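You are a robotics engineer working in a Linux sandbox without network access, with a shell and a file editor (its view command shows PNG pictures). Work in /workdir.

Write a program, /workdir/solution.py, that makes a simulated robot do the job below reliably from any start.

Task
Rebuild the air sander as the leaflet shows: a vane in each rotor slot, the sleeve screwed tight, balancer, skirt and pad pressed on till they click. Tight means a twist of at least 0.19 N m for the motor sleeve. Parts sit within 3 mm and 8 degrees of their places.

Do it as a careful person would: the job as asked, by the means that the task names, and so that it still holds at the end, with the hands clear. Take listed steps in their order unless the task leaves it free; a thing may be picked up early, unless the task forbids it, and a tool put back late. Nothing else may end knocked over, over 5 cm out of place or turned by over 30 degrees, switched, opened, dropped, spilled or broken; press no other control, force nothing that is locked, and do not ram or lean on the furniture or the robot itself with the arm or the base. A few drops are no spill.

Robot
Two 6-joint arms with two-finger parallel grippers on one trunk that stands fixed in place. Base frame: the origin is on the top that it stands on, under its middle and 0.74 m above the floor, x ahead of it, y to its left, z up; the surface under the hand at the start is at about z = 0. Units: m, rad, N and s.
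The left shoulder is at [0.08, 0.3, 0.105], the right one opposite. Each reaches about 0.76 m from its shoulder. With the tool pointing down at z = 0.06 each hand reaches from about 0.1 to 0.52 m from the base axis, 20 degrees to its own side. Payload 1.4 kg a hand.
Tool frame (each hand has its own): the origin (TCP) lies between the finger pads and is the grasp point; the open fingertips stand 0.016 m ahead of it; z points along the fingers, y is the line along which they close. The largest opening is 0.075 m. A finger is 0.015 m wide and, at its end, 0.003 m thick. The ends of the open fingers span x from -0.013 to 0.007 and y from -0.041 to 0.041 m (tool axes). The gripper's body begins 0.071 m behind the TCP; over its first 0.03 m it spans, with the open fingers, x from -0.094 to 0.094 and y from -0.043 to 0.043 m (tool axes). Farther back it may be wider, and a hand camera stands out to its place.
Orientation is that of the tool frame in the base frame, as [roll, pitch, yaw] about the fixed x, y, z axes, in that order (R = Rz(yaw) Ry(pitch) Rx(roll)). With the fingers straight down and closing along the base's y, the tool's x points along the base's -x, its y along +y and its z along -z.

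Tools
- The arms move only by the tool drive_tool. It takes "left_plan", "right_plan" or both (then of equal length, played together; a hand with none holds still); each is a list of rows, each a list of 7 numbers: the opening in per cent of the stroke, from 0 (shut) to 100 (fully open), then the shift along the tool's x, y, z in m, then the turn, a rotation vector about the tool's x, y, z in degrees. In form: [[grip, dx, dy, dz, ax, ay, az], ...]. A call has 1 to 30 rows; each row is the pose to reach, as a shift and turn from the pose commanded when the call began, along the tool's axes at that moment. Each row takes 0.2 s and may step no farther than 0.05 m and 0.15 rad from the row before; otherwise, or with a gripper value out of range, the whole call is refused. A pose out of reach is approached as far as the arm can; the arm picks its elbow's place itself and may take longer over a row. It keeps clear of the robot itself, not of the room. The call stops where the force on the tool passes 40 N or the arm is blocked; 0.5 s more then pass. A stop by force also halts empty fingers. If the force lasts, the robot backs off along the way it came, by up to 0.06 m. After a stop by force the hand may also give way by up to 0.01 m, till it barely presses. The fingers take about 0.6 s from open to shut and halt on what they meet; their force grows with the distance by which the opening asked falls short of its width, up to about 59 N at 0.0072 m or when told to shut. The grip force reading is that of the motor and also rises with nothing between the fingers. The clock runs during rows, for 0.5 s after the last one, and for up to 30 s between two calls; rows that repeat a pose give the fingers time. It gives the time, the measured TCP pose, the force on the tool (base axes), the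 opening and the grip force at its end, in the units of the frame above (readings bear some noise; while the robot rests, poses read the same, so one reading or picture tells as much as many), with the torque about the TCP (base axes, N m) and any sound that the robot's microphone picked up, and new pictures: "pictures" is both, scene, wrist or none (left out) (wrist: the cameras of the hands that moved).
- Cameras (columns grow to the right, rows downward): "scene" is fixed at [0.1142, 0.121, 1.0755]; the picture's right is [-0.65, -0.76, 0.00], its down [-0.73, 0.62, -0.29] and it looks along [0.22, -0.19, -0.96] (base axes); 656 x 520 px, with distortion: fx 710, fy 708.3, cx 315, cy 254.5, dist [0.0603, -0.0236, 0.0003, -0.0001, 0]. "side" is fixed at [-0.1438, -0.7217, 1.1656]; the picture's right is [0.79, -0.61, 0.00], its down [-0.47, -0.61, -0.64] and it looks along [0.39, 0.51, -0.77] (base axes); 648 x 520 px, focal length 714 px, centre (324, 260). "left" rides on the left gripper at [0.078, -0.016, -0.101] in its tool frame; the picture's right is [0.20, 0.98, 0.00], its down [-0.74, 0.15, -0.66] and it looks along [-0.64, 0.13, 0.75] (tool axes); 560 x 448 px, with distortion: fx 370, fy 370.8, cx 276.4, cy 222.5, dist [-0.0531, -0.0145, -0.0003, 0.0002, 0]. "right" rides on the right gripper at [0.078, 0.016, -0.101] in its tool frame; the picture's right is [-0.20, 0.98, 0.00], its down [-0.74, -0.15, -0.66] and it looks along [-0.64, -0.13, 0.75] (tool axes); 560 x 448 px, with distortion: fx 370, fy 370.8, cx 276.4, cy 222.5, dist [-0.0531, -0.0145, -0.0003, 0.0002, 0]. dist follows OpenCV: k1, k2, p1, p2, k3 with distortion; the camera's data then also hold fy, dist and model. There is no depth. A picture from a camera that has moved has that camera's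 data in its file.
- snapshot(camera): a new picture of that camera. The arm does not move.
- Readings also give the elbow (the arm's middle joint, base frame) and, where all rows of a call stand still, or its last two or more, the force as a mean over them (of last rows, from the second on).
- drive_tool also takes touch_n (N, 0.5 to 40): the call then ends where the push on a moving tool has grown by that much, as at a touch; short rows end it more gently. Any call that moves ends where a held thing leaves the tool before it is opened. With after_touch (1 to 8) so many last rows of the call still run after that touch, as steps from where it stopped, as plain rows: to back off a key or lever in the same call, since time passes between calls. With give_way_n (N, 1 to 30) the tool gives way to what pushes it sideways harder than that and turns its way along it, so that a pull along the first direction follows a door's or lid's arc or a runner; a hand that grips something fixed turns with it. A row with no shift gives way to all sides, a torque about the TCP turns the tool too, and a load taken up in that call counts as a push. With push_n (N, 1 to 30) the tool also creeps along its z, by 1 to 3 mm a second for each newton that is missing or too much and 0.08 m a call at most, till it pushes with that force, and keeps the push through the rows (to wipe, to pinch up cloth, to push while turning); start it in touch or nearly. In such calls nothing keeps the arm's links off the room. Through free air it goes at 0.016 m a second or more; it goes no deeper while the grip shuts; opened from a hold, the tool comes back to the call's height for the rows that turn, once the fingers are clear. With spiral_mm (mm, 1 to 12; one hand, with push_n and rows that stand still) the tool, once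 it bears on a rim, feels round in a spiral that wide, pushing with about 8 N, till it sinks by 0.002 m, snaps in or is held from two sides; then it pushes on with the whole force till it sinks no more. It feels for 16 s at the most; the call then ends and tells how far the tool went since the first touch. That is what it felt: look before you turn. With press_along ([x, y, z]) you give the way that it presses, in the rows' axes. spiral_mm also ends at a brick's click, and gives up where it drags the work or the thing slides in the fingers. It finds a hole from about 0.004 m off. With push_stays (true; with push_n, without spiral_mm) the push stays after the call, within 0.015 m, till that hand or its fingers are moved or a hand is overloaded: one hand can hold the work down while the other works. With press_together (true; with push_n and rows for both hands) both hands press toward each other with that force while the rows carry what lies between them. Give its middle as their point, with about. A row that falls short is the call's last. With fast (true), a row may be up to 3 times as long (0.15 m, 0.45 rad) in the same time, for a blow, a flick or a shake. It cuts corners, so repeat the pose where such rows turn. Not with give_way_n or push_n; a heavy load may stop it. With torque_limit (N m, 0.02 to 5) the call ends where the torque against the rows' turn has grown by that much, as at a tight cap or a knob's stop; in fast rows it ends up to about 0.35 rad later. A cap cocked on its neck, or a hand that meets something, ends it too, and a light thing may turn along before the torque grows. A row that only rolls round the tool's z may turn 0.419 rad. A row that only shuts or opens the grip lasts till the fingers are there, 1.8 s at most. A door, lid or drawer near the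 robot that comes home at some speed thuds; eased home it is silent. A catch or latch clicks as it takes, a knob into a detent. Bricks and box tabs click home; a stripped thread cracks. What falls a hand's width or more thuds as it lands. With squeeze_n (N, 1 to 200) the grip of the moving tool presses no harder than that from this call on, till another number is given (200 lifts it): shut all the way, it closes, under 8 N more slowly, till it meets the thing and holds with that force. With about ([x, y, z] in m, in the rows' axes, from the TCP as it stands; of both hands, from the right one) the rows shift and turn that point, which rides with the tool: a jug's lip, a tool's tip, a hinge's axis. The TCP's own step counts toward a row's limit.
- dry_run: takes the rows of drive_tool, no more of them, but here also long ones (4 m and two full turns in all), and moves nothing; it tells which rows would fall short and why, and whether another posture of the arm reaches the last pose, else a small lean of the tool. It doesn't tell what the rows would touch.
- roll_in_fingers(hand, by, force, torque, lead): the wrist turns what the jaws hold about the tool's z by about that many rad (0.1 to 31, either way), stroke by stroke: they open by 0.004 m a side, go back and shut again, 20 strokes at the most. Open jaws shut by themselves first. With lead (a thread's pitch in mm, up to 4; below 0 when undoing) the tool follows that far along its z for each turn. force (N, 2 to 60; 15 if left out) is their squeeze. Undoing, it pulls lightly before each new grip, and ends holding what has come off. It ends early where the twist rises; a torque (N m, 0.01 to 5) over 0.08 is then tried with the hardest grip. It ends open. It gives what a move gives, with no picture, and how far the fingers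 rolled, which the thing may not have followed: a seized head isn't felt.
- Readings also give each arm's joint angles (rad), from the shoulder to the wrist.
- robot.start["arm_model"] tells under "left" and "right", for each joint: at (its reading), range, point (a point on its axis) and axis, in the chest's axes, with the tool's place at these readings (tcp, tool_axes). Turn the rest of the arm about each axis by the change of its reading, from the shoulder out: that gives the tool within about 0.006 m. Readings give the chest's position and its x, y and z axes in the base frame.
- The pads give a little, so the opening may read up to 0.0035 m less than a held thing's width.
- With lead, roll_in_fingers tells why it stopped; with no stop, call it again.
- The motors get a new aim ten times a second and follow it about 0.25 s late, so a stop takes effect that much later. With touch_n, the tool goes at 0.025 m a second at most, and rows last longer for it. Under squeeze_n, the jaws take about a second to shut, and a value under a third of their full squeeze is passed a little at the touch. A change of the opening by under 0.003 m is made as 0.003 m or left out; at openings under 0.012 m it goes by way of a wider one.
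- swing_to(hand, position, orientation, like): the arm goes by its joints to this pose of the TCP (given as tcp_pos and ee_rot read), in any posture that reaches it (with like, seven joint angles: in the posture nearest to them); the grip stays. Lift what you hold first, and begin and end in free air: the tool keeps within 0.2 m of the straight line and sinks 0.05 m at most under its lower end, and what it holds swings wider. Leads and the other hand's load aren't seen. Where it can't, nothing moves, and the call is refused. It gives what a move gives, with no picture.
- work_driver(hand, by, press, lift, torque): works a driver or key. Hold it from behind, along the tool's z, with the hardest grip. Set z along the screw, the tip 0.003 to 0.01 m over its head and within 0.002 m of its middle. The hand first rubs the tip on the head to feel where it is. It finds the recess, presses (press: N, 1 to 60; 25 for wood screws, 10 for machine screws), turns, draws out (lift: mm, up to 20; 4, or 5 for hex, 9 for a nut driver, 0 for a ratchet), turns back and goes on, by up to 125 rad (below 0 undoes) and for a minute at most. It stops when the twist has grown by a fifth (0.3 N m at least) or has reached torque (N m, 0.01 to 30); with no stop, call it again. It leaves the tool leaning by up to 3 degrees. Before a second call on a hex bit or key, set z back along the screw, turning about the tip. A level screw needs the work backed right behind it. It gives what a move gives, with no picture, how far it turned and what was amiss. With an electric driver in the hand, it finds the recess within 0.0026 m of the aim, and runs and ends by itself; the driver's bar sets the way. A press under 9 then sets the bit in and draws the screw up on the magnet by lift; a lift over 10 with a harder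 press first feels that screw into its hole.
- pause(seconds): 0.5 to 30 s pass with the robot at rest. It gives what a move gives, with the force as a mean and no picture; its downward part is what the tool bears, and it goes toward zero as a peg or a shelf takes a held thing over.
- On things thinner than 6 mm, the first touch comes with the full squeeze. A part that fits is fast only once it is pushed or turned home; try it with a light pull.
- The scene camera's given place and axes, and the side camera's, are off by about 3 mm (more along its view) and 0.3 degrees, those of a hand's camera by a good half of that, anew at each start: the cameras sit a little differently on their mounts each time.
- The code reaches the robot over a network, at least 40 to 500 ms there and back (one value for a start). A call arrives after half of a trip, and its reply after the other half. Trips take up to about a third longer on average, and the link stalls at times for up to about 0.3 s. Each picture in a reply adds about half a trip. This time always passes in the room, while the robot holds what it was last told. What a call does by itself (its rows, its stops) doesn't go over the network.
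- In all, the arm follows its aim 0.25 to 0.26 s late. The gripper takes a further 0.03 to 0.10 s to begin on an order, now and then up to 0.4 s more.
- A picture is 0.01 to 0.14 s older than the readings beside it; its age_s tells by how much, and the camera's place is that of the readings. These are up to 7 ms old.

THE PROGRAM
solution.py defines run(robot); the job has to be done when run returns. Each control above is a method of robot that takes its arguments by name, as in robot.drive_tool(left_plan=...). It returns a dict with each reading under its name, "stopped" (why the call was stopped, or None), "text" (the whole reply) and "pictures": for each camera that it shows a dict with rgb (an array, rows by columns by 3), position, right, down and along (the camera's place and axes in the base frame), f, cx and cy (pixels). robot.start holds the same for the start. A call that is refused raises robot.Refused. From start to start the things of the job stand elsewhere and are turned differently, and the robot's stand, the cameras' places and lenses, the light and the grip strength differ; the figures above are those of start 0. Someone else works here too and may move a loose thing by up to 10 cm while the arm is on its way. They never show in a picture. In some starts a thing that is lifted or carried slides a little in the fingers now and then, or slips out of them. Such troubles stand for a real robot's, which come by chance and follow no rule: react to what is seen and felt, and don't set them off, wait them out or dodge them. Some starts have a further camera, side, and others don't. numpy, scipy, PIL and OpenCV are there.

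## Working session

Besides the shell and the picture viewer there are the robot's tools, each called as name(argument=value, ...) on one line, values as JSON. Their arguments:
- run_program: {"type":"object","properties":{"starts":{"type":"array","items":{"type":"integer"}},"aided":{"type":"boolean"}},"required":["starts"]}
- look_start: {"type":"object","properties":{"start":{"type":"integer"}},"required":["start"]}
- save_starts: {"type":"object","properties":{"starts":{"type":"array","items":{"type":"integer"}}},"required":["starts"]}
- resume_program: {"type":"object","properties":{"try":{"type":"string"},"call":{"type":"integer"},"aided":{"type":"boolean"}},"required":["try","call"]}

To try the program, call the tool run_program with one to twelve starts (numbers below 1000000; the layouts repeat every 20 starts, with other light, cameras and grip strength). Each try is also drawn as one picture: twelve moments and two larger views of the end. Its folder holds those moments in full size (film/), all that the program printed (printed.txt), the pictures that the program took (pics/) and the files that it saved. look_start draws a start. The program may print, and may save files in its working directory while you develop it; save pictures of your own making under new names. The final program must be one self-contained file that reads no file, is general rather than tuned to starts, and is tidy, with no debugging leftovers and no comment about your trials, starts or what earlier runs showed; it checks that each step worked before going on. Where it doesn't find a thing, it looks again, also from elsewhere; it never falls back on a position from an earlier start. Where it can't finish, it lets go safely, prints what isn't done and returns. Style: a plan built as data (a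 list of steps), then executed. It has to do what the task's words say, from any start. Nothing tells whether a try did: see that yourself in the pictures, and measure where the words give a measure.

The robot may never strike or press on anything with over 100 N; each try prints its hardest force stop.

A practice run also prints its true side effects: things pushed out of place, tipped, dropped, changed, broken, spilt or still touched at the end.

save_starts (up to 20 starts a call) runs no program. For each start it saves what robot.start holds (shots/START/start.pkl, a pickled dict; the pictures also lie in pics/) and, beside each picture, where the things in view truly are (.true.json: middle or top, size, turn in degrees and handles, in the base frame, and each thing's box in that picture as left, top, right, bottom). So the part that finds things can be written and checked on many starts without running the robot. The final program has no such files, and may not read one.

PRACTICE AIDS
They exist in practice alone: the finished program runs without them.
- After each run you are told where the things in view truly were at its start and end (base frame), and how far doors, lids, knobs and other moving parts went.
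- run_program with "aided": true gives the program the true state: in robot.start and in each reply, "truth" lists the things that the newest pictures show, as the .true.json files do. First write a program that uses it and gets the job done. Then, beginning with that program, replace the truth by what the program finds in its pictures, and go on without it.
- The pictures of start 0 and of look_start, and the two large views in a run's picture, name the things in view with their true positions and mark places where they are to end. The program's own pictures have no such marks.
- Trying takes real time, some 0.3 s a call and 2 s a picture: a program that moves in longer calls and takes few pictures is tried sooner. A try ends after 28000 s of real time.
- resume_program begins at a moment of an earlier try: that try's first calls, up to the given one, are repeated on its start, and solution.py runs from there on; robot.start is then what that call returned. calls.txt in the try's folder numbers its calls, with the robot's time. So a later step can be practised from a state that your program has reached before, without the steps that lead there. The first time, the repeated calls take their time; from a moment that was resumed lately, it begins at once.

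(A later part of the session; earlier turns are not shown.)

run_program(starts=[120,121,122,127,132,133,135,138,139,136,130,129], aided=false)

```text
start 120: the program ran to its end; ended at 949 s after 747 calls; force stops 0; side effects: none; picture: runs/031_start120/film.png
truly, at the start (base frame, m): rear end plate middle [0.256, -0.159, 0.021], turned -102.0 degrees; rotor middle [0.5, -0.097, 0.04], turned 109.0 degrees; motor cylinder middle [0.331, 0.326, 0.023], turned -84.0 degrees; vane middle [0.465, 0.28, 0.022], turned -90.0 degrees; vane middle [0.465, 0.242, 0.022], turned -90.0 degrees; vane middle [0.465, 0.204, 0.022], turned -90.0 degrees; vane middle [0.465, 0.166, 0.022], turned -90.0 degrees; vane middle [0.465, 0.128, 0.022], turned -90.0 degrees; front end plate middle [0.235, -0.007, 0.018], turned -140.0 degrees; motor sleeve middle [0.481, 0.01, 0.039], turned -32.0 degrees; balancer middle [0.368, -0.244, 0.022], turned 132.0 degrees; dust skirt middle [0.376, -0.388, 0.019], turned 117.0 degrees; sanding pad middle [0.484, -0.369, 0.023], turned 1.0 degrees; clamped sander body middle [0.36, -0.027, 0.046], turned -90.0 degrees; sander work board middle [0.365, -0.02, 0.012], turned -90.0 degrees; leaflet middle [0.646, 0.005, 0.133], turned -91.0 degrees
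truly, at the end (base frame, m): rear end plate middle [0.36, -0.015, 0.083], turned -71.0 degrees; rotor middle [0.36, -0.015, 0.109], turned -88.0 degrees; motor cylinder middle [0.36, -0.015, 0.1], turned -123.0 degrees; vane middle [0.354, -0.007, 0.101], turned -53.0 degrees; vane middle [0.367, -0.006, 0.101], turned -121.0 degrees; vane middle [0.349, -0.02, 0.101], turned 24.0 degrees; vane middle [0.371, -0.018, 0.101], turned 168.0 degrees; vane middle [0.361, -0.026, 0.101], turned 94.0 degrees; front end plate middle [0.361, -0.015, 0.117], turned -156.0 degrees; motor sleeve middle [0.36, -0.015, 0.098], turned -49.0 degrees; balancer middle [0.36, -0.012, 0.137], turned -92.0 degrees; dust skirt middle [0.36, -0.015, 0.128], turned -170.0 degrees; sanding pad middle [0.36, -0.017, 0.15], turned 58.0 degrees; clamped sander body middle [0.36, -0.027, 0.046], turned -90.0 degrees; sander work board middle [0.365, -0.02, 0.012], turned -90.0 degrees
The sander is rebuilt.

start 121: the program ran to its end; ended at 1214 s after 722 calls; force stops 0; side effects: none; picture: runs/031_start121/film.png
truly, at the start (base frame, m): rear end plate middle [0.225, 0.096, 0.021], turned -57.0 degrees; rotor middle [0.335, 0.165, 0.04], turned -39.0 degrees; motor cylinder middle [0.381, 0.374, 0.023], turned -139.0 degrees; vane middle [0.465, 0.33, 0.022], turned -90.0 degrees; vane middle [0.465, 0.292, 0.022], turned -90.0 degrees; vane middle [0.465, 0.254, 0.022], turned -90.0 degrees; vane middle [0.465, 0.216, 0.022], turned -90.0 degrees; vane middle [0.465, 0.178, 0.022], turned -90.0 degrees; front end plate middle [0.238, 0.019, 0.018], turned 4.0 degrees; motor sleeve middle [0.488, -0.05, 0.039], turned -179.0 degrees; balancer middle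 [0.314, -0.279, 0.022], turned 177.0 degrees; dust skirt middle [0.379, -0.307, 0.021], turned 94.0 degrees; sanding pad middle [0.454, -0.298, 0.023], turned -19.0 degrees; sander work board middle [0.365, 0.03, 0.012], turned -90.0 degrees; clamped sander body middle [0.36, 0.023, 0.046], turned -90.0 degrees; leaflet middle [0.643, 0.022, 0.133], turned -88.0 degrees
truly, at the end (base frame, m): rear end plate middle [0.361, 0.035, 0.083], turned -58.0 degrees; rotor middle [0.361, 0.035, 0.109], turned 75.0 degrees; motor cylinder middle [0.36, 0.035, 0.1], turned 163.0 degrees; front end plate middle [0.361, 0.035, 0.117], turned 19.0 degrees; motor sleeve middle [0.36, 0.035, 0.098], turned -162.0 degrees; balancer middle [0.361, 0.038, 0.137], turned -91.0 degrees; dust skirt middle [0.36, 0.035, 0.128], turned 140.0 degrees; sanding pad middle [0.361, 0.034, 0.15], turned 28.0 degrees; clamped sander body middle [0.36, 0.023, 0.046], turned -90.0 degrees; sander work board middle [0.365, 0.03, 0.012], turned -90.0 degrees
The sander is rebuilt.

start 122: the program ran to its end; ended at 957 s after 682 calls; force stops 0; side effects: none; picture: runs/031_start122/film.png
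truly, at the start (base frame, m): rear end plate middle [0.178, -0.032, 0.021], turned 84.0 degrees; rotor middle [0.438, 0.031, 0.04], turned 28.0 degrees; motor cylinder middle [0.36, 0.319, 0.023], turned 41.0 degrees; vane middle [0.415, 0.38, 0.022], turned -90.0 degrees; vane middle [0.415, 0.342, 0.022], turned -90.0 degrees; vane middle [0.415, 0.304, 0.022], turned -90.0 degrees; vane middle [0.415, 0.266, 0.022], turned -90.0 degrees; vane middle [0.415, 0.228, 0.022], turned -90.0 degrees; front end plate middle [0.211, 0.143, 0.018], turned -178.0 degrees; motor sleeve middle [0.374, -0.054, 0.039], turned -179.0 degrees; balancer middle [0.27, -0.25, 0.022], turned 141.0 degrees; dust skirt middle [0.339, -0.322, 0.009], turned -48.0 degrees; sanding pad middle [0.46, -0.177, 0.023], turned 7.0 degrees; sander work board middle [0.315, 0.08, 0.012], turned -90.0 degrees; clamped sander body middle [0.31, 0.073, 0.046], turned -90.0 degrees; leaflet middle [0.597, 0.127, 0.133], turned -89.0 degrees
truly, at the end (base frame, m): rear end plate middle [0.31, 0.085, 0.083], turned 101.0 degrees; rotor middle [0.31, 0.085, 0.109], turned 147.0 degrees; motor cylinder middle [0.311, 0.085, 0.1], turned -7.0 degrees; vane middle [0.301, 0.091, 0.101], turned 148.0 degrees; vane middle [0.302, 0.078, 0.101], turned 44.0 degrees; vane middle [0.315, 0.075, 0.101], turned 116.0 degrees; front end plate middle [0.31, 0.086, 0.117], turned 150.0 degrees; motor sleeve middle [0.31, 0.085, 0.098], turned 170.0 degrees; balancer middle [0.31, 0.089, 0.137], turned -90.0 degrees; dust skirt middle [0.31, 0.085, 0.128], turned 0.0 degrees; sanding pad middle [0.31, 0.084, 0.15], turned 53.0 degrees; clamped sander body middle [0.31, 0.073, 0.046], turned -90.0 degrees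; sander work board middle [0.315, 0.08, 0.012], turned -90.0 degrees; leaflet middle [0.597, 0.127, 0.133], turned -89.0 degrees
The sander is rebuilt.

start 127: the program ran to its end; ended at 1310 s after 804 calls; force stops 0; side effects: none; picture: runs/031_start127/film.png
truly, at the start (base frame, m): rear end plate middle [0.217, 0.181, 0.021], turned 147.0 degrees; rotor middle [0.478, 0.184, 0.04], turned 116.0 degrees; motor cylinder middle [0.387, 0.415, 0.023], turned -81.0 degrees; vane middle [0.465, 0.38, 0.022], turned -90.0 degrees; vane middle [0.465, 0.342, 0.022], turned -90.0 degrees; vane middle [0.465, 0.304, 0.022], turned -90.0 degrees; vane middle [0.465, 0.266, 0.022], turned -90.0 degrees; vane middle [0.465, 0.228, 0.022], turned -90.0 degrees; front end plate middle [0.306, -0.251, 0.018], turned -127.0 degrees; motor sleeve middle [0.453, -0.079, 0.039], turned -26.0 degrees; balancer middle [0.384, -0.211, 0.022], turned 144.0 degrees; dust skirt middle [0.523, -0.21, 0.021], turned 18.0 degrees; sanding pad middle [0.351, -0.328, 0.011], turned -5.0 degrees; clamped sander body middle [0.36, 0.073, 0.046], turned -90.0 degrees; sander work board middle [0.365, 0.08, 0.012], turned -90.0 degrees; leaflet middle [0.643, 0.083, 0.133], turned -89.0 degrees
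truly, at the end (base frame, m): rear end plate middle [0.361, 0.085, 0.083], turned 118.0 degrees; rotor middle [0.361, 0.085, 0.109], turned -126.0 degrees; motor cylinder middle [0.361, 0.085, 0.1], turned -125.0 degrees; front end plate middle [0.361, 0.085, 0.117], turned -102.0 degrees; motor sleeve middle [0.36, 0.085, 0.098], turned -12.0 degrees; balancer middle [0.394, -0.216, 0.02], turned -70.0 degrees; dust skirt middle [0.523, -0.21, 0.021], turned 18.0 degrees; sanding pad middle [0.351, -0.328, 0.011], turned -5.0 degrees; clamped sander body middle [0.36, 0.073, 0.046], turned -90.0 degrees; sander work board middle [0.365, 0.08, 0.012], turned -90.0 degrees; leaflet middle [0.643, 0.083, 0.133], turned -89.0 degrees
Stopped because the balancer is not within reach. Not done: press balancer, press skirt, press pad

start 132: the program ran to its end; ended at 945 s after 769 calls; force stops 0; side effects: none; picture: runs/031_start132/film.png
truly, at the start (base frame, m): rear end plate middle [0.236, 0.098, 0.021], turned -55.0 degrees; rotor middle [0.356, 0.143, 0.04], turned -18.0 degrees; motor cylinder middle [0.369, 0.249, 0.023], turned 58.0 degrees; vane middle [0.465, 0.23, 0.022], turned -90.0 degrees; vane middle [0.465, 0.192, 0.022], turned -90.0 degrees; vane middle [0.465, 0.154, 0.022], turned -90.0 degrees; vane middle [0.465, 0.116, 0.022], turned -90.0 degrees; vane middle [0.465, 0.078, 0.022], turned -90.0 degrees; front end plate middle [0.261, -0.223, 0.018], turned -172.0 degrees; motor sleeve middle [0.433, -0.227, 0.039], turned -38.0 degrees; balancer middle [0.4, -0.472, 0.01], turned -145.0 degrees; dust skirt middle [0.492, -0.347, 0.021], turned 80.0 degrees; sanding pad middle [0.364, -0.339, 0.023],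 turned 58.0 degrees; clamped sander body middle [0.36, -0.077, 0.046], turned -90.0 degrees; sander work board middle [0.365, -0.07, 0.012], turned -90.0 degrees; leaflet middle [0.638, -0.054, 0.133], turned -90.0 degrees
truly, at the end (base frame, m): rear end plate middle [0.359, -0.065, 0.083], turned -71.0 degrees; rotor middle [0.359, -0.065, 0.109], turned -177.0 degrees; motor cylinder middle [0.359, -0.065, 0.1], turned 14.0 degrees; motor sleeve middle [0.36, -0.065, 0.098], turned -7.0 degrees; balancer middle [0.359, -0.062, 0.137], turned -90.0 degrees; dust skirt middle [0.36, -0.065, 0.128], turned 122.0 degrees; sanding pad middle [0.359, -0.067, 0.15], turned 120.0 degrees; clamped sander body middle [0.36, -0.077, 0.046], turned -90.0 degrees; sander work board middle [0.365, -0.07, 0.012], turned -90.0 degrees; leaflet middle [0.638, -0.054, 0.133], turned -90.0 degrees
The sander is rebuilt.

start 133: the program ran to its end; ended at 938 s after 661 calls; force stops 0; side effects: none; picture: runs/031_start133/film.png
truly, at the start (base frame, m): rear end plate middle [0.173, 0.083, 0.021], turned -117.0 degrees; rotor middle [0.392, 0.19, 0.04], turned -171.0 degrees; motor cylinder middle [0.314, 0.426, 0.023], turned 159.0 degrees; vane middle [0.415, 0.38, 0.022], turned -90.0 degrees; vane middle [0.415, 0.342, 0.022], turned -90.0 degrees; vane middle [0.415, 0.304, 0.022], turned -90.0 degrees; vane middle [0.415, 0.266, 0.022], turned -90.0 degrees; vane middle [0.415, 0.228, 0.022], turned -90.0 degrees; front end plate middle [0.201, -0.007, 0.018], turned -17.0 degrees; motor sleeve middle [0.36, -0.085, 0.039], turned -90.0 degrees; balancer middle [0.427, -0.227, 0.022], turned 102.0 degrees; dust skirt middle [0.329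, -0.182, 0.021], turned -40.0 degrees; sanding pad middle [0.352, -0.306, 0.011], turned 74.0 degrees; sander work board middle [0.315, 0.08, 0.012], turned -90.0 degrees; clamped sander body middle [0.31, 0.073, 0.046], turned -90.0 degrees; leaflet middle [0.591, 0.079, 0.133], turned -89.0 degrees
truly, at the end (base frame, m): rear end plate middle [0.31, 0.085, 0.083], turned -102.0 degrees; rotor middle [0.31, 0.085, 0.109], turned -71.0 degrees; motor cylinder middle [0.31, 0.085, 0.1], turned 83.0 degrees; front end plate middle [0.31, 0.085, 0.117], turned -1.0 degrees; motor sleeve middle [0.31, 0.085, 0.098], turned -89.0 degrees; balancer middle [0.31, 0.088, 0.137], turned -91.0 degrees; dust skirt middle [0.31, 0.085, 0.128], turned -10.0 degrees; sanding pad middle [0.31, 0.084, 0.15], turned -166.0 degrees; clamped sander body middle [0.31, 0.073, 0.046], turned -90.0 degrees; sander work board middle [0.315, 0.08, 0.012], turned -90.0 degrees; leaflet middle [0.591, 0.079, 0.133], turned -89.0 degrees
The sander is rebuilt.

start 135: the program ran to its end; ended at 1184 s after 733 calls; force stops 0; side effects: none; picture: runs/031_start135/film.png
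truly, at the start (base frame, m): rear end plate middle [0.208, -0.087, 0.021], turned 90.0 degrees; rotor middle [0.328, 0.187, 0.04], turned 90.0 degrees; motor cylinder middle [0.419, 0.253, 0.023], turned -58.0 degrees; vane middle [0.465, 0.28, 0.022], turned -90.0 degrees; vane middle [0.465, 0.242, 0.022], turned -90.0 degrees; vane middle [0.465, 0.204, 0.022], turned -90.0 degrees; vane middle [0.465, 0.166, 0.022], turned -90.0 degrees; vane middle [0.465, 0.128, 0.022], turned -90.0 degrees; front end plate middle [0.229, -0.257, 0.018], turned 30.0 degrees; motor sleeve middle [0.473, -0.149, 0.039], turned 81.0 degrees; balancer middle [0.373, -0.349, 0.022], turned -123.0 degrees; dust skirt middle [0.518, -0.301, 0.021], turned 136.0 degrees; sanding pad middle [0.429, -0.42, 0.011], turned -40.0 degrees; clamped sander body middle [0.36, -0.027, 0.046], turned -90.0 degrees; sander work board middle [0.365, -0.02, 0.012], turned -90.0 degrees; leaflet middle [0.643, -0.016, 0.133], turned -89.0 degrees
truly, at the end (base frame, m): rear end plate middle [0.377, -0.31, 0.083], turned 55.0 degrees; rotor middle [0.376, -0.31, 0.109], turned -62.0 degrees; motor cylinder middle [0.377, -0.31, 0.1], turned -139.0 degrees; front end plate middle [0.376, -0.311, 0.117], turned 71.0 degrees; motor sleeve middle [0.376, -0.31, 0.098], turned 82.0 degrees; balancer middle [0.357, -0.431, 0.008], turned 159.0 degrees; dust skirt middle [0.509, -0.318, 0.021], turned 135.0 degrees; sanding pad middle [0.429, -0.422, 0.011], turned -40.0 degrees; clamped sander body middle [0.369, -0.32, 0.046], turned -126.0 degrees; sander work board middle [0.359, -0.036, 0.012], turned -91.0 degrees
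Stopped because the right arm was stopped: it fell short. Not done: press balancer, press skirt, press pad

start 138: the program ran to its end; ended at 1026 s after 669 calls; force stops 0; side effects: none; picture: runs/031_start138/film.png
truly, at the start (base frame, m): rear end plate middle [0.229, 0.271, 0.021], turned 77.0 degrees; rotor middle [0.322, 0.256, 0.026], turned -180.0 degrees; motor cylinder middle [0.358, 0.398, 0.02], turned -11.0 degrees; vane middle [0.415, 0.33, 0.022], turned -90.0 degrees; vane middle [0.415, 0.292, 0.022], turned -90.0 degrees; vane middle [0.415, 0.254, 0.022], turned -90.0 degrees; vane middle [0.415, 0.216, 0.022], turned -90.0 degrees; vane middle [0.415, 0.178, 0.022], turned -90.0 degrees; front end plate middle [0.205, 0.064, 0.018], turned 175.0 degrees; motor sleeve middle [0.273, -0.119, 0.039], turned 21.0 degrees; balancer middle [0.391, -0.381, 0.01], turned 160.0 degrees; dust skirt middle [0.385, -0.22, 0.021], turned -90.0 degrees; sanding pad middle [0.32, -0.34, 0.019], turned 106.0 degrees; sander work board middle [0.315, 0.03, 0.012], turned -90.0 degrees; clamped sander body middle [0.31, 0.023, 0.046], turned -90.0 degrees; leaflet middle [0.589, 0.044, 0.133], turned -89.0 degrees
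truly, at the end (base frame, m): rear end plate middle [0.31, 0.036, 0.083], turned -14.0 degrees; rotor middle [0.31, 0.036, 0.109], turned -144.0 degrees; motor cylinder middle [0.31, 0.035, 0.1], turned -114.0 degrees; vane middle [0.301, 0.028, 0.101], turned 41.0 degrees; front end plate middle [0.31, 0.035, 0.117], turned -170.0 degrees; motor sleeve middle [0.31, 0.035, 0.098], turned 34.0 degrees; balancer middle [0.31, 0.039, 0.137], turned -90.0 degrees; dust skirt middle [0.31, 0.035, 0.128], turned -43.0 degrees; sanding pad middle [0.31, 0.034, 0.15], turned -146.0 degrees; clamped sander body middle [0.31, 0.023, 0.046], turned -90.0 degrees; sander work board middle [0.315, 0.03, 0.012], turned -90.0 degrees; leaflet middle [0.589, 0.044, 0.133], turned -89.0 degrees
The sander is rebuilt.

start 139: the program ran to its end; ended at 1185 s after 713 calls; force stops 0; side effects: none; picture: runs/031_start139/film.png
truly, at the start (base frame, m): rear end plate middle [0.176, -0.075, 0.021], turned 157.0 degrees; rotor middle [0.378, 0.078, 0.026], turned 48.0 degrees; motor cylinder middle [0.318, 0.251, 0.023], turned -104.0 degrees; vane middle [0.415, 0.28, 0.022], turned -90.0 degrees; vane middle [0.415, 0.242, 0.022], turned -90.0 degrees; vane middle [0.415, 0.204, 0.022], turned -90.0 degrees; vane middle [0.415, 0.166, 0.022], turned -90.0 degrees; vane middle [0.415, 0.128, 0.022], turned -90.0 degrees; front end plate middle [0.204, -0.3, 0.018], turned -116.0 degrees; motor sleeve middle [0.415, -0.163, 0.039], turned -52.0 degrees; balancer middle [0.279, -0.309, 0.022], turned 2.0 degrees; dust skirt middle [0.317, -0.402, 0.016], turned 132.0 degrees; sanding pad middle [0.474, -0.282, 0.023], turned 29.0 degrees; clamped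 sander body middle [0.31, -0.027, 0.046], turned -90.0 degrees; sander work board middle [0.315, -0.02, 0.012], turned -90.0 degrees; leaflet middle [0.595, -0.016, 0.133], turned -89.0 degrees
truly, at the end (base frame, m): rear end plate middle [0.31, -0.015, 0.083], turned 142.0 degrees; rotor middle [0.31, -0.015, 0.109], turned -92.0 degrees; motor cylinder middle [0.311, -0.015, 0.1], turned -135.0 degrees; front end plate middle [0.311, -0.015, 0.117], turned -117.0 degrees; motor sleeve middle [0.31, -0.015, 0.098], turned -23.0 degrees; balancer middle [0.31, -0.012, 0.137], turned -91.0 degrees; dust skirt middle [0.31, -0.015, 0.128], turned -153.0 degrees; sanding pad middle [0.31, -0.017, 0.15], turned 74.0 degrees; clamped sander body middle [0.31, -0.027, 0.046], turned -90.0 degrees; sander work board middle [0.315, -0.02, 0.012], turned -90.0 degrees; leaflet middle [0.595, -0.016, 0.133], turned -89.0 degrees
The sander is rebuilt.

start 136: the program ran to its end; ended at 1079 s after 760 calls; force stops 0; side effects: none; picture: runs/031_start136/film.png
truly, at the start (base frame, m): rear end plate middle [0.269, 0.269, 0.021], turned 95.0 degrees; rotor middle [0.327, 0.227, 0.026], turned 87.0 degrees; motor cylinder middle [0.333, 0.406, 0.023], turned 97.0 degrees; vane middle [0.465, 0.38, 0.022], turned -90.0 degrees; vane middle [0.465, 0.342, 0.022], turned -90.0 degrees; vane middle [0.465, 0.304, 0.022], turned -90.0 degrees; vane middle [0.465, 0.266, 0.022], turned -90.0 degrees; vane middle [0.465, 0.228, 0.022], turned -90.0 degrees; front end plate middle [0.254, 0.048, 0.018], turned -154.0 degrees; motor sleeve middle [0.41, -0.085, 0.039], turned -90.0 degrees; dust skirt middle [0.46, -0.203, 0.021], turned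 -65.0 degrees; sanding pad middle [0.391, -0.323, 0.011], turned 105.0 degrees; clamped sander body middle [0.36, 0.073, 0.046], turned -90.0 degrees; sander work board middle [0.365, 0.08, 0.012], turned -90.0 degrees; leaflet middle [0.637, 0.08, 0.133], turned -90.0 degrees
truly, at the end (base frame, m): rear end plate middle [0.361, 0.085, 0.083], turned 108.0 degrees; rotor middle [0.361, 0.085, 0.109], turned 58.0 degrees; motor cylinder middle [0.361, 0.084, 0.1], turned 50.0 degrees; front end plate middle [0.361, 0.085, 0.117], turned -138.0 degrees; motor sleeve middle [0.36, 0.085, 0.098], turned -60.0 degrees; balancer middle [0.361, 0.088, 0.137], turned -90.0 degrees; dust skirt middle [0.36, 0.085, 0.128], turned -20.0 degrees; sanding pad middle [0.361, 0.083, 0.15], turned 163.0 degrees; clamped sander body middle [0.36, 0.073, 0.046], turned -90.0 degrees; sander work board middle [0.365, 0.08, 0.012], turned -90.0 degrees; leaflet middle [0.637, 0.08, 0.133], turned -90.0 degrees
The sander is rebuilt.

start 130: the program ran to its end; ended at 1010 s after 755 calls; force stops 0; side effects: none; picture: runs/031_start130/film.png
truly, at the start (base frame, m): rear end plate middle [0.22, 0.145, 0.021], turned -95.0 degrees; rotor middle [0.339, 0.135, 0.04], turned 81.0 degrees; motor cylinder middle [0.333, 0.306, 0.023], turned -54.0 degrees; vane middle [0.465, 0.33, 0.022], turned -90.0 degrees; vane middle [0.465, 0.292, 0.022], turned -90.0 degrees; vane middle [0.465, 0.254, 0.022], turned -90.0 degrees; vane middle [0.465, 0.216, 0.022], turned -90.0 degrees; vane middle [0.465, 0.178, 0.022], turned -90.0 degrees; front end plate middle [0.239, -0.025, 0.018], turned 13.0 degrees; motor sleeve middle [0.494, -0.076, 0.039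], turned 104.0 degrees; balancer middle [0.318, -0.344, 0.01], turned 132.0 degrees; dust skirt middle [0.401, -0.249, 0.021], turned -57.0 degrees; sanding pad middle [0.492, -0.294, 0.023], turned 25.0 degrees; sander work board middle [0.365, 0.03, 0.012], turned -90.0 degrees; clamped sander body middle [0.36, 0.023, 0.046], turned -90.0 degrees; leaflet middle [0.643, 0.039, 0.133], turned -91.0 degrees
truly, at the end (base frame, m): rear end plate middle [0.36, 0.035, 0.083], turned -64.0 degrees; rotor middle [0.36, 0.036, 0.109], turned -155.0 degrees; motor cylinder middle [0.36, 0.035, 0.1], turned -101.0 degrees; vane middle [0.352, 0.044, 0.101], turned 134.0 degrees; vane middle [0.371, 0.034, 0.101], turned 174.0 degrees; vane middle [0.349, 0.03, 0.101], turned 31.0 degrees; vane middle [0.362, 0.024, 0.101], turned 102.0 degrees; front end plate middle [0.36, 0.036, 0.117], turned 31.0 degrees; motor sleeve middle [0.36, 0.035, 0.098], turned 120.0 degrees; balancer middle [0.36, 0.039, 0.137], turned -91.0 degrees; dust skirt middle [0.36, 0.035, 0.128], turned -11.0 degrees; sanding pad middle [0.36, 0.034, 0.15], turned 71.0 degrees; clamped sander body middle [0.36, 0.023, 0.046], turned -90.0 degrees; sander work board middle [0.365, 0.03, 0.012], turned -90.0 degrees; leaflet middle [0.643, 0.039, 0.133], turned -91.0 degrees
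The sander is rebuilt.

start 129: the program ran to its end; ended at 1246 s after 939 calls; force stops 0; side effects: none; picture: runs/031_start129/film.png
truly, at the start (base frame, m): rear end plate middle [0.244, -0.046, 0.021], turned -69.0 degrees; rotor middle [0.329, 0.266, 0.026], turned 88.0 degrees; motor cylinder middle [0.387, 0.384, 0.023], turned 62.0 degrees; vane middle [0.465, 0.38, 0.022], turned -90.0 degrees; vane middle [0.465, 0.342, 0.022], turned -90.0 degrees; vane middle [0.465, 0.304, 0.022], turned -90.0 degrees; vane middle [0.465, 0.266, 0.022], turned -90.0 degrees; vane middle [0.465, 0.228, 0.022], turned -90.0 degrees; front end plate middle [0.292, -0.174, 0.018], turned -66.0 degrees; motor sleeve middle [0.486, -0.093, 0.039], turned -155.0 degrees; balancer middle [0.314, -0.292, 0.016], turned 24.0 degrees; dust skirt middle [0.388, -0.287, 0.019], turned 103.0 degrees; sanding pad middle [0.482, -0.274, 0.023], turned 83.0 degrees; clamped sander body middle [0.36, 0.073, 0.046], turned -90.0 degrees; sander work board middle [0.365, 0.08, 0.012], turned -90.0 degrees; leaflet middle [0.638, 0.022, 0.133], turned -90.0 degrees
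truly, at the end (base frame, m): rear end plate middle [0.36, 0.086, 0.083], turned -52.0 degrees; rotor middle [0.359, 0.086, 0.109], turned 6.0 degrees; motor cylinder middle [0.36, 0.086, 0.1], turned -1.0 degrees; vane middle [0.35, 0.092, 0.101], turned 153.0 degrees; vane middle [0.362, 0.098, 0.101], turned 83.0 degrees; vane middle [0.372, 0.087, 0.101], turned -170.0 degrees; vane middle [0.351, 0.079, 0.101], turned 46.0 degrees; front end plate middle [0.359, 0.086, 0.117], turned -51.0 degrees; motor sleeve middle [0.36, 0.086, 0.098], turned -140.0 degrees; balancer middle [0.359, 0.089, 0.137], turned -91.0 degrees; dust skirt middle [0.36, 0.086, 0.128], turned -174.0 degrees; sanding pad middle [0.359, 0.085, 0.15], turned 129.0 degrees; clamped sander body middle [0.36, 0.074, 0.046], turned -90.0 degrees; sander work board middle [0.365, 0.08, 0.012], turned -90.0 degrees; leaflet middle [0.638, 0.022, 0.133], turned -90.0 degrees
The sander is rebuilt.
```

View /workdir/runs/031_start135/film.png

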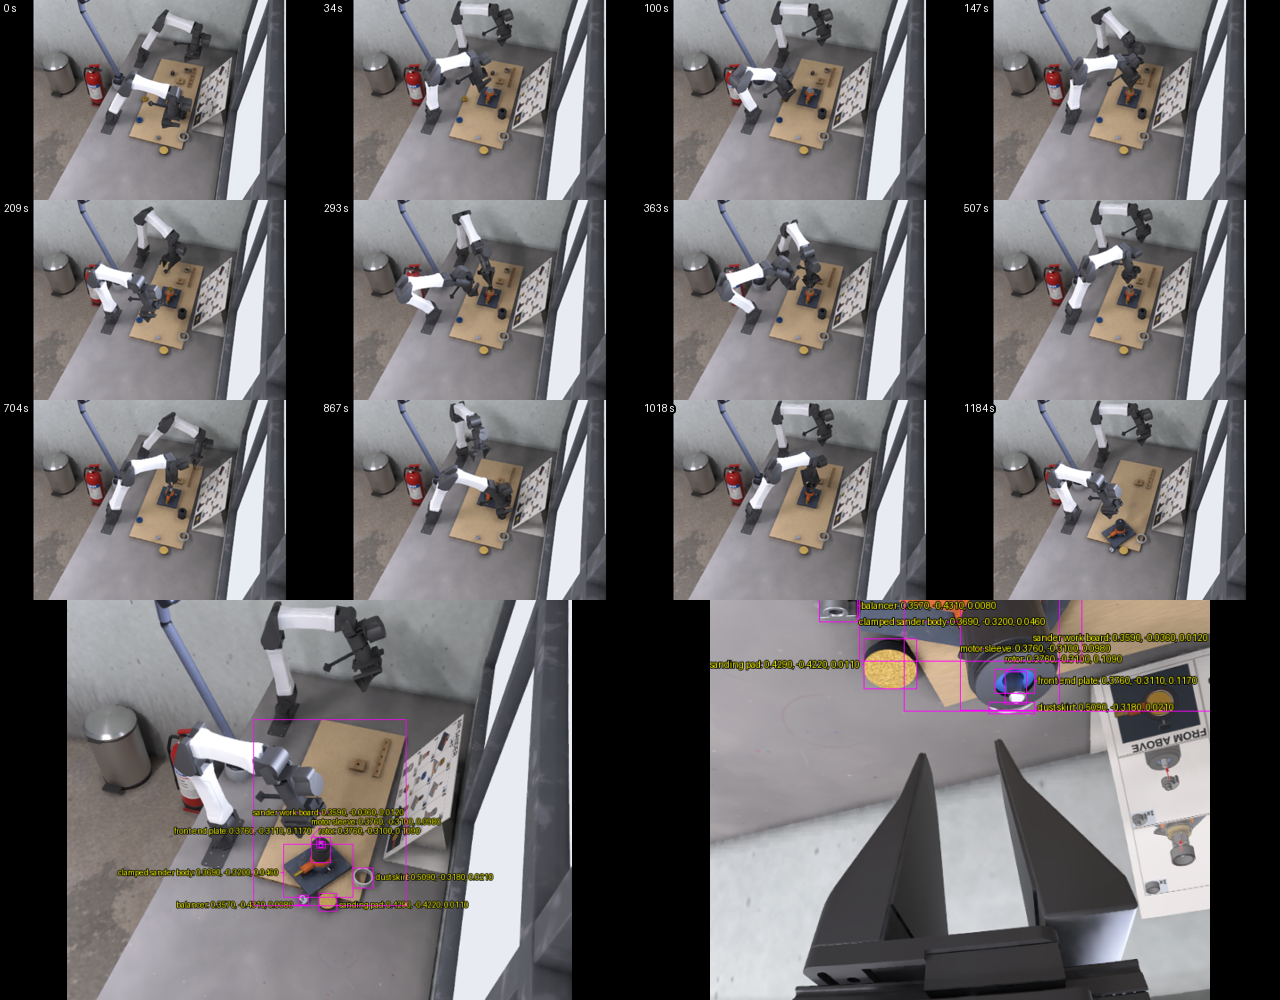

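```bash
cd /workdir/runs; ls 031_start135 031_start135/film; ls 031_start135/pics | wc -l; sed -n '1,3p' 031_start135/calls.txt | cut -c1-300; awk 'NR>540' 031_start135/calls.txt | cut -c1-160 | head -220
```

```text
031_start135:
calls.txt
film
film.png
pics
printed.txt
solution.py

031_start135/film:
00_0s.png
01_34s.png
02_100s.png
03_147s.png
04_209s.png
05_293s.png
06_363s.png
07_507s.png
08_704s.png
09_867s.png
10_1018s.png
11_1184s.png
568
1 1.6 s swing_to
2 3.1 s swing_to
3 3.3 s snapshot
541 836.1 s drive_tool
542 837.5 s drive_tool
543 837.9 s snapshot
544 838.5 s snapshot
545 840.1 s drive_tool
546 842.0 s drive_tool
547 842.3 s snapshot
548 842.9 s snapshot
549 844.8 s drive_tool
550 848.9 s drive_tool
551 849.3 s snapshot
552 851.7 s drive_tool
553 852.0 s snapshot
554 853.6 s drive_tool
555 855.1 s drive_tool
556 856.6 s drive_tool
557 858.0 s drive_tool
558 859.4 s drive_tool
559 859.7 s snapshot
560 861.4 s drive_tool
561 862.8 s drive_tool
562 864.2 s drive_tool
563 865.6 s drive_tool
564 867.1 s drive_tool
565 867.4 s snapshot
566 869.1 s drive_tool
567 870.5 s drive_tool
568 871.9 s drive_tool
569 873.3 s drive_tool
570 874.7 s drive_tool
571 875.0 s snapshot
572 876.7 s drive_tool
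573 878.1 s drive_tool
574 879.5 s drive_tool
575 880.7 s drive_tool
576 881.9 s drive_tool
577 883.5 s drive_tool
578 883.9 s snapshot
579 888.3 s drive_tool
580 891.1 s drive_tool
581 891.5 s snapshot
582 892.0 s snapshot
583 893.8 s drive_tool
584 894.1 s snapshot
585 894.6 s snapshot
586 896.5 s drive_tool
587 896.9 s snapshot
588 897.5 s snapshot
589 901.3 s drive_tool
590 901.6 s snapshot
591 902.1 s snapshot
592 903.9 s drive_tool
593 904.2 s snapshot
594 904.7 s snapshot
595 906.5 s drive_tool
596 906.9 s snapshot
597 907.4 s snapshot
598 909.3 s drive_tool
599 909.5 s snapshot
600 910.1 s snapshot
601 911.9 s drive_tool
602 912.2 s snapshot
603 912.8 s snapshot
604 914.5 s drive_tool
605 914.9 s snapshot
606 915.4 s snapshot
607 917.2 s drive_tool
608 917.5 s snapshot
609 918.0 s snapshot
610 919.8 s drive_tool
611 920.1 s snapshot
612 920.7 s snapshot
613 922.5 s drive_tool
614 922.8 s snapshot
615 923.4 s snapshot
616 925.0 s drive_tool
617 926.9 s drive_tool
618 927.2 s snapshot
619 927.7 s snapshot
620 931.1 s drive_tool
621 932.3 s drive_tool
622 934.6 s drive_tool
623 935.0 s snapshot
624 937.0 s drive_tool
625 940.8 s drive_tool
626 941.1 s snapshot
627 942.6 s drive_tool
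628 943.6 s drive_tool
629 947.6 s drive_tool
630 951.8 s drive_tool
631 953.0 s drive_tool
632 959.0 s drive_tool
633 959.3 s snapshot
634 961.0 s drive_tool
635 962.5 s drive_tool
636 966.5 s drive_tool
637 970.5 s drive_tool
638 971.7 s drive_tool
639 977.7 s drive_tool
640 978.1 s snapshot
641 980.0 s drive_tool
642 981.5 s drive_tool
643 985.5 s drive_tool
644 989.5 s drive_tool
645 990.9 s drive_tool
646 996.9 s drive_tool
647 997.3 s snapshot
648 998.8 s drive_tool
649 999.8 s drive_tool
650 1004.0 s drive_tool
651 1008.0 s drive_tool
652 1009.3 s drive_tool
653 1015.3 s drive_tool
654 1015.6 s snapshot
655 1017.1 s drive_tool
656 1018.2 s drive_tool
657 1022.3 s drive_tool
658 1026.3 s drive_tool
659 1027.5 s drive_tool
660 1033.3 s drive_tool
661 1033.6 s snapshot
662 1035.3 s drive_tool
663 1036.8 s drive_tool
664 1040.9 s drive_tool
665 1045.1 s drive_tool
666 1046.3 s drive_tool
667 1052.4 s drive_tool
668 1052.7 s snapshot
669 1054.3 s drive_tool
670 1056.1 s drive_tool
671 1060.1 s drive_tool
672 1064.1 s drive_tool
673 1065.3 s drive_tool
674 1071.3 s drive_tool
675 1071.6 s snapshot
676 1073.2 s drive_tool
677 1074.2 s drive_tool
678 1078.2 s drive_tool
679 1082.3 s drive_tool
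680 1083.5 s drive_tool
681 1089.6 s drive_tool
682 1090.0 s snapshot
683 1091.6 s drive_tool
684 1092.6 s drive_tool
685 1096.6 s drive_tool
686 1100.6 s drive_tool
687 1101.8 s drive_tool
688 1107.9 s drive_tool
689 1108.1 s snapshot
690 1109.7 s drive_tool
691 1110.7 s drive_tool
692 1114.8 s drive_tool
693 1119.3 s drive_tool
694 1120.5 s drive_tool
695 1126.3 s drive_tool
696 1126.6 s snapshot
697 1128.3 s drive_tool
698 1129.9 s drive_tool
699 1133.9 s drive_tool
700 1135.1 s drive_tool
701 1136.8 s drive_tool
702 1138.8 s drive_tool
703 1139.2 s snapshot
704 1140.9 s drive_tool
705 1145.2 s drive_tool
706 1146.3 s swing_to
707 1147.6 s drive_tool
708 1148.8 s drive_tool
709 1150.2 s drive_tool
710 1152.0 s drive_tool
711 1153.1 s swing_to
712 1154.3 s drive_tool
713 1155.6 s drive_tool
714 1157.0 s drive_tool
715 1158.8 s drive_tool
716 1159.9 s swing_to
717 1161.1 s drive_tool
718 1162.3 s drive_tool
719 1163.6 s drive_tool
720 1165.5 s drive_tool
721 1166.6 s swing_to
722 1167.8 s drive_tool
723 1169.0 s drive_tool
724 1170.3 s drive_tool
725 1173.1 s drive_tool
726 1174.2 s swing_to
727 1175.4 s drive_tool
728 1176.5 s drive_tool
729 1177.8 s drive_tool
730 1179.6 s drive_tool
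731 1180.7 s swing_to
732 1182.1 s drive_tool
733 1184.0 s drive_tool
```

```bash
cd /workdir; ls; ls runs | tail -20; wc -l src/*; ls runs/031_start135 runs/031_start135/pics | tail -40
```

```text
__pycache__
dev
pics
runs
shots
solution.py
src
start0
v
030_start106
030_start108
030_start109
030_start110
030_start111
030_start114
030_start116
030_start117
031_start120
031_start121
031_start122
031_start127
031_start129
031_start130
031_start132
031_start133
031_start135
031_start136
031_start138
031_start139
   105 src/a_base.py
   359 src/b_vis.py
   118 src/c_models.py
    68 src/d_chain.py
   204 src/e_arm.py
   225 src/f_cell.py
   317 src/g_find.py
   246 src/h_hand.py
   375 src/i_build.py
    29 src/j_run.py
  2046 total
659_left.json
659_left.png
661_right.json
661_right.png
662_left.json
662_left.png
664_right.json
664_right.png
665_left.json
665_left.png
668_right.json
668_right.png
669_left.json
669_left.png
673_right.json
673_right.png
676_right.json
676_right.png
683_right.json
683_right.png
691_right.json
691_right.png
698_right.json
698_right.png
705_right.json
705_right.png
713_right.json
713_right.png
720_right.json
720_right.png
727_right.json
727_right.png
735_right.json
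735_right.png
742_right.json
742_right.png
749_right.json
749_right.png
757_right.json
757_right.png
```

```bash
cd /workdir; cat runs/031_start135/printed.txt; sed -n 680,730p runs/031_start135/calls.txt; echo; cat runs/031_start127/printed.txt; tail -30 runs/031_start127/calls.txt
```

```text
Stopped because the right arm was stopped: it fell short. Not done: press balancer, press skirt, press pad
680 1083.5 s drive_tool
681 1089.6 s drive_tool
682 1090.0 s snapshot
683 1091.6 s drive_tool
684 1092.6 s drive_tool
685 1096.6 s drive_tool
686 1100.6 s drive_tool
687 1101.8 s drive_tool
688 1107.9 s drive_tool
689 1108.1 s snapshot
690 1109.7 s drive_tool
691 1110.7 s drive_tool
692 1114.8 s drive_tool
693 1119.3 s drive_tool
694 1120.5 s drive_tool
695 1126.3 s drive_tool
696 1126.6 s snapshot
697 1128.3 s drive_tool
698 1129.9 s drive_tool
699 1133.9 s drive_tool
700 1135.1 s drive_tool
701 1136.8 s drive_tool
702 1138.8 s drive_tool
703 1139.2 s snapshot
704 1140.9 s drive_tool
705 1145.2 s drive_tool
706 1146.3 s swing_to
707 1147.6 s drive_tool
708 1148.8 s drive_tool
709 1150.2 s drive_tool
710 1152.0 s drive_tool
711 1153.1 s swing_to
712 1154.3 s drive_tool
713 1155.6 s drive_tool
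714 1157.0 s drive_tool
715 1158.8 s drive_tool
716 1159.9 s swing_to
717 1161.1 s drive_tool
718 1162.3 s drive_tool
719 1163.6 s drive_tool
720 1165.5 s drive_tool
721 1166.6 s swing_to
722 1167.8 s drive_tool
723 1169.0 s drive_tool
724 1170.3 s drive_tool
725 1173.1 s drive_tool
726 1174.2 s swing_to
727 1175.4 s drive_tool
728 1176.5 s drive_tool
729 1177.8 s drive_tool
730 1179.6 s drive_tool

Stopped because the balancer is not within reach. Not done: press balancer, press skirt, press pad
775 1220.0 s drive_tool
776 1222.7 s drive_tool
777 1222.9 s snapshot
778 1225.1 s drive_tool
779 1225.3 s snapshot
780 1227.7 s drive_tool
781 1227.9 s snapshot
782 1230.4 s drive_tool
783 1230.6 s snapshot
784 1233.0 s drive_tool
785 1233.2 s snapshot
786 1238.2 s drive_tool
787 1238.5 s snapshot
788 1240.6 s drive_tool
789 1240.8 s snapshot
790 1243.8 s drive_tool
791 1244.0 s snapshot
792 1246.1 s drive_tool
793 1259.9 s drive_tool
794 1265.0 s drive_tool
795 1265.3 s snapshot
796 1268.0 s drive_tool
797 1269.2 s drive_tool
798 1272.8 s drive_tool
799 1273.0 s snapshot
800 1275.7 s drive_tool
801 1277.6 s drive_tool
802 1277.8 s snapshot
803 1306.1 s drive_tool
804 1309.7 s drive_tool
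```

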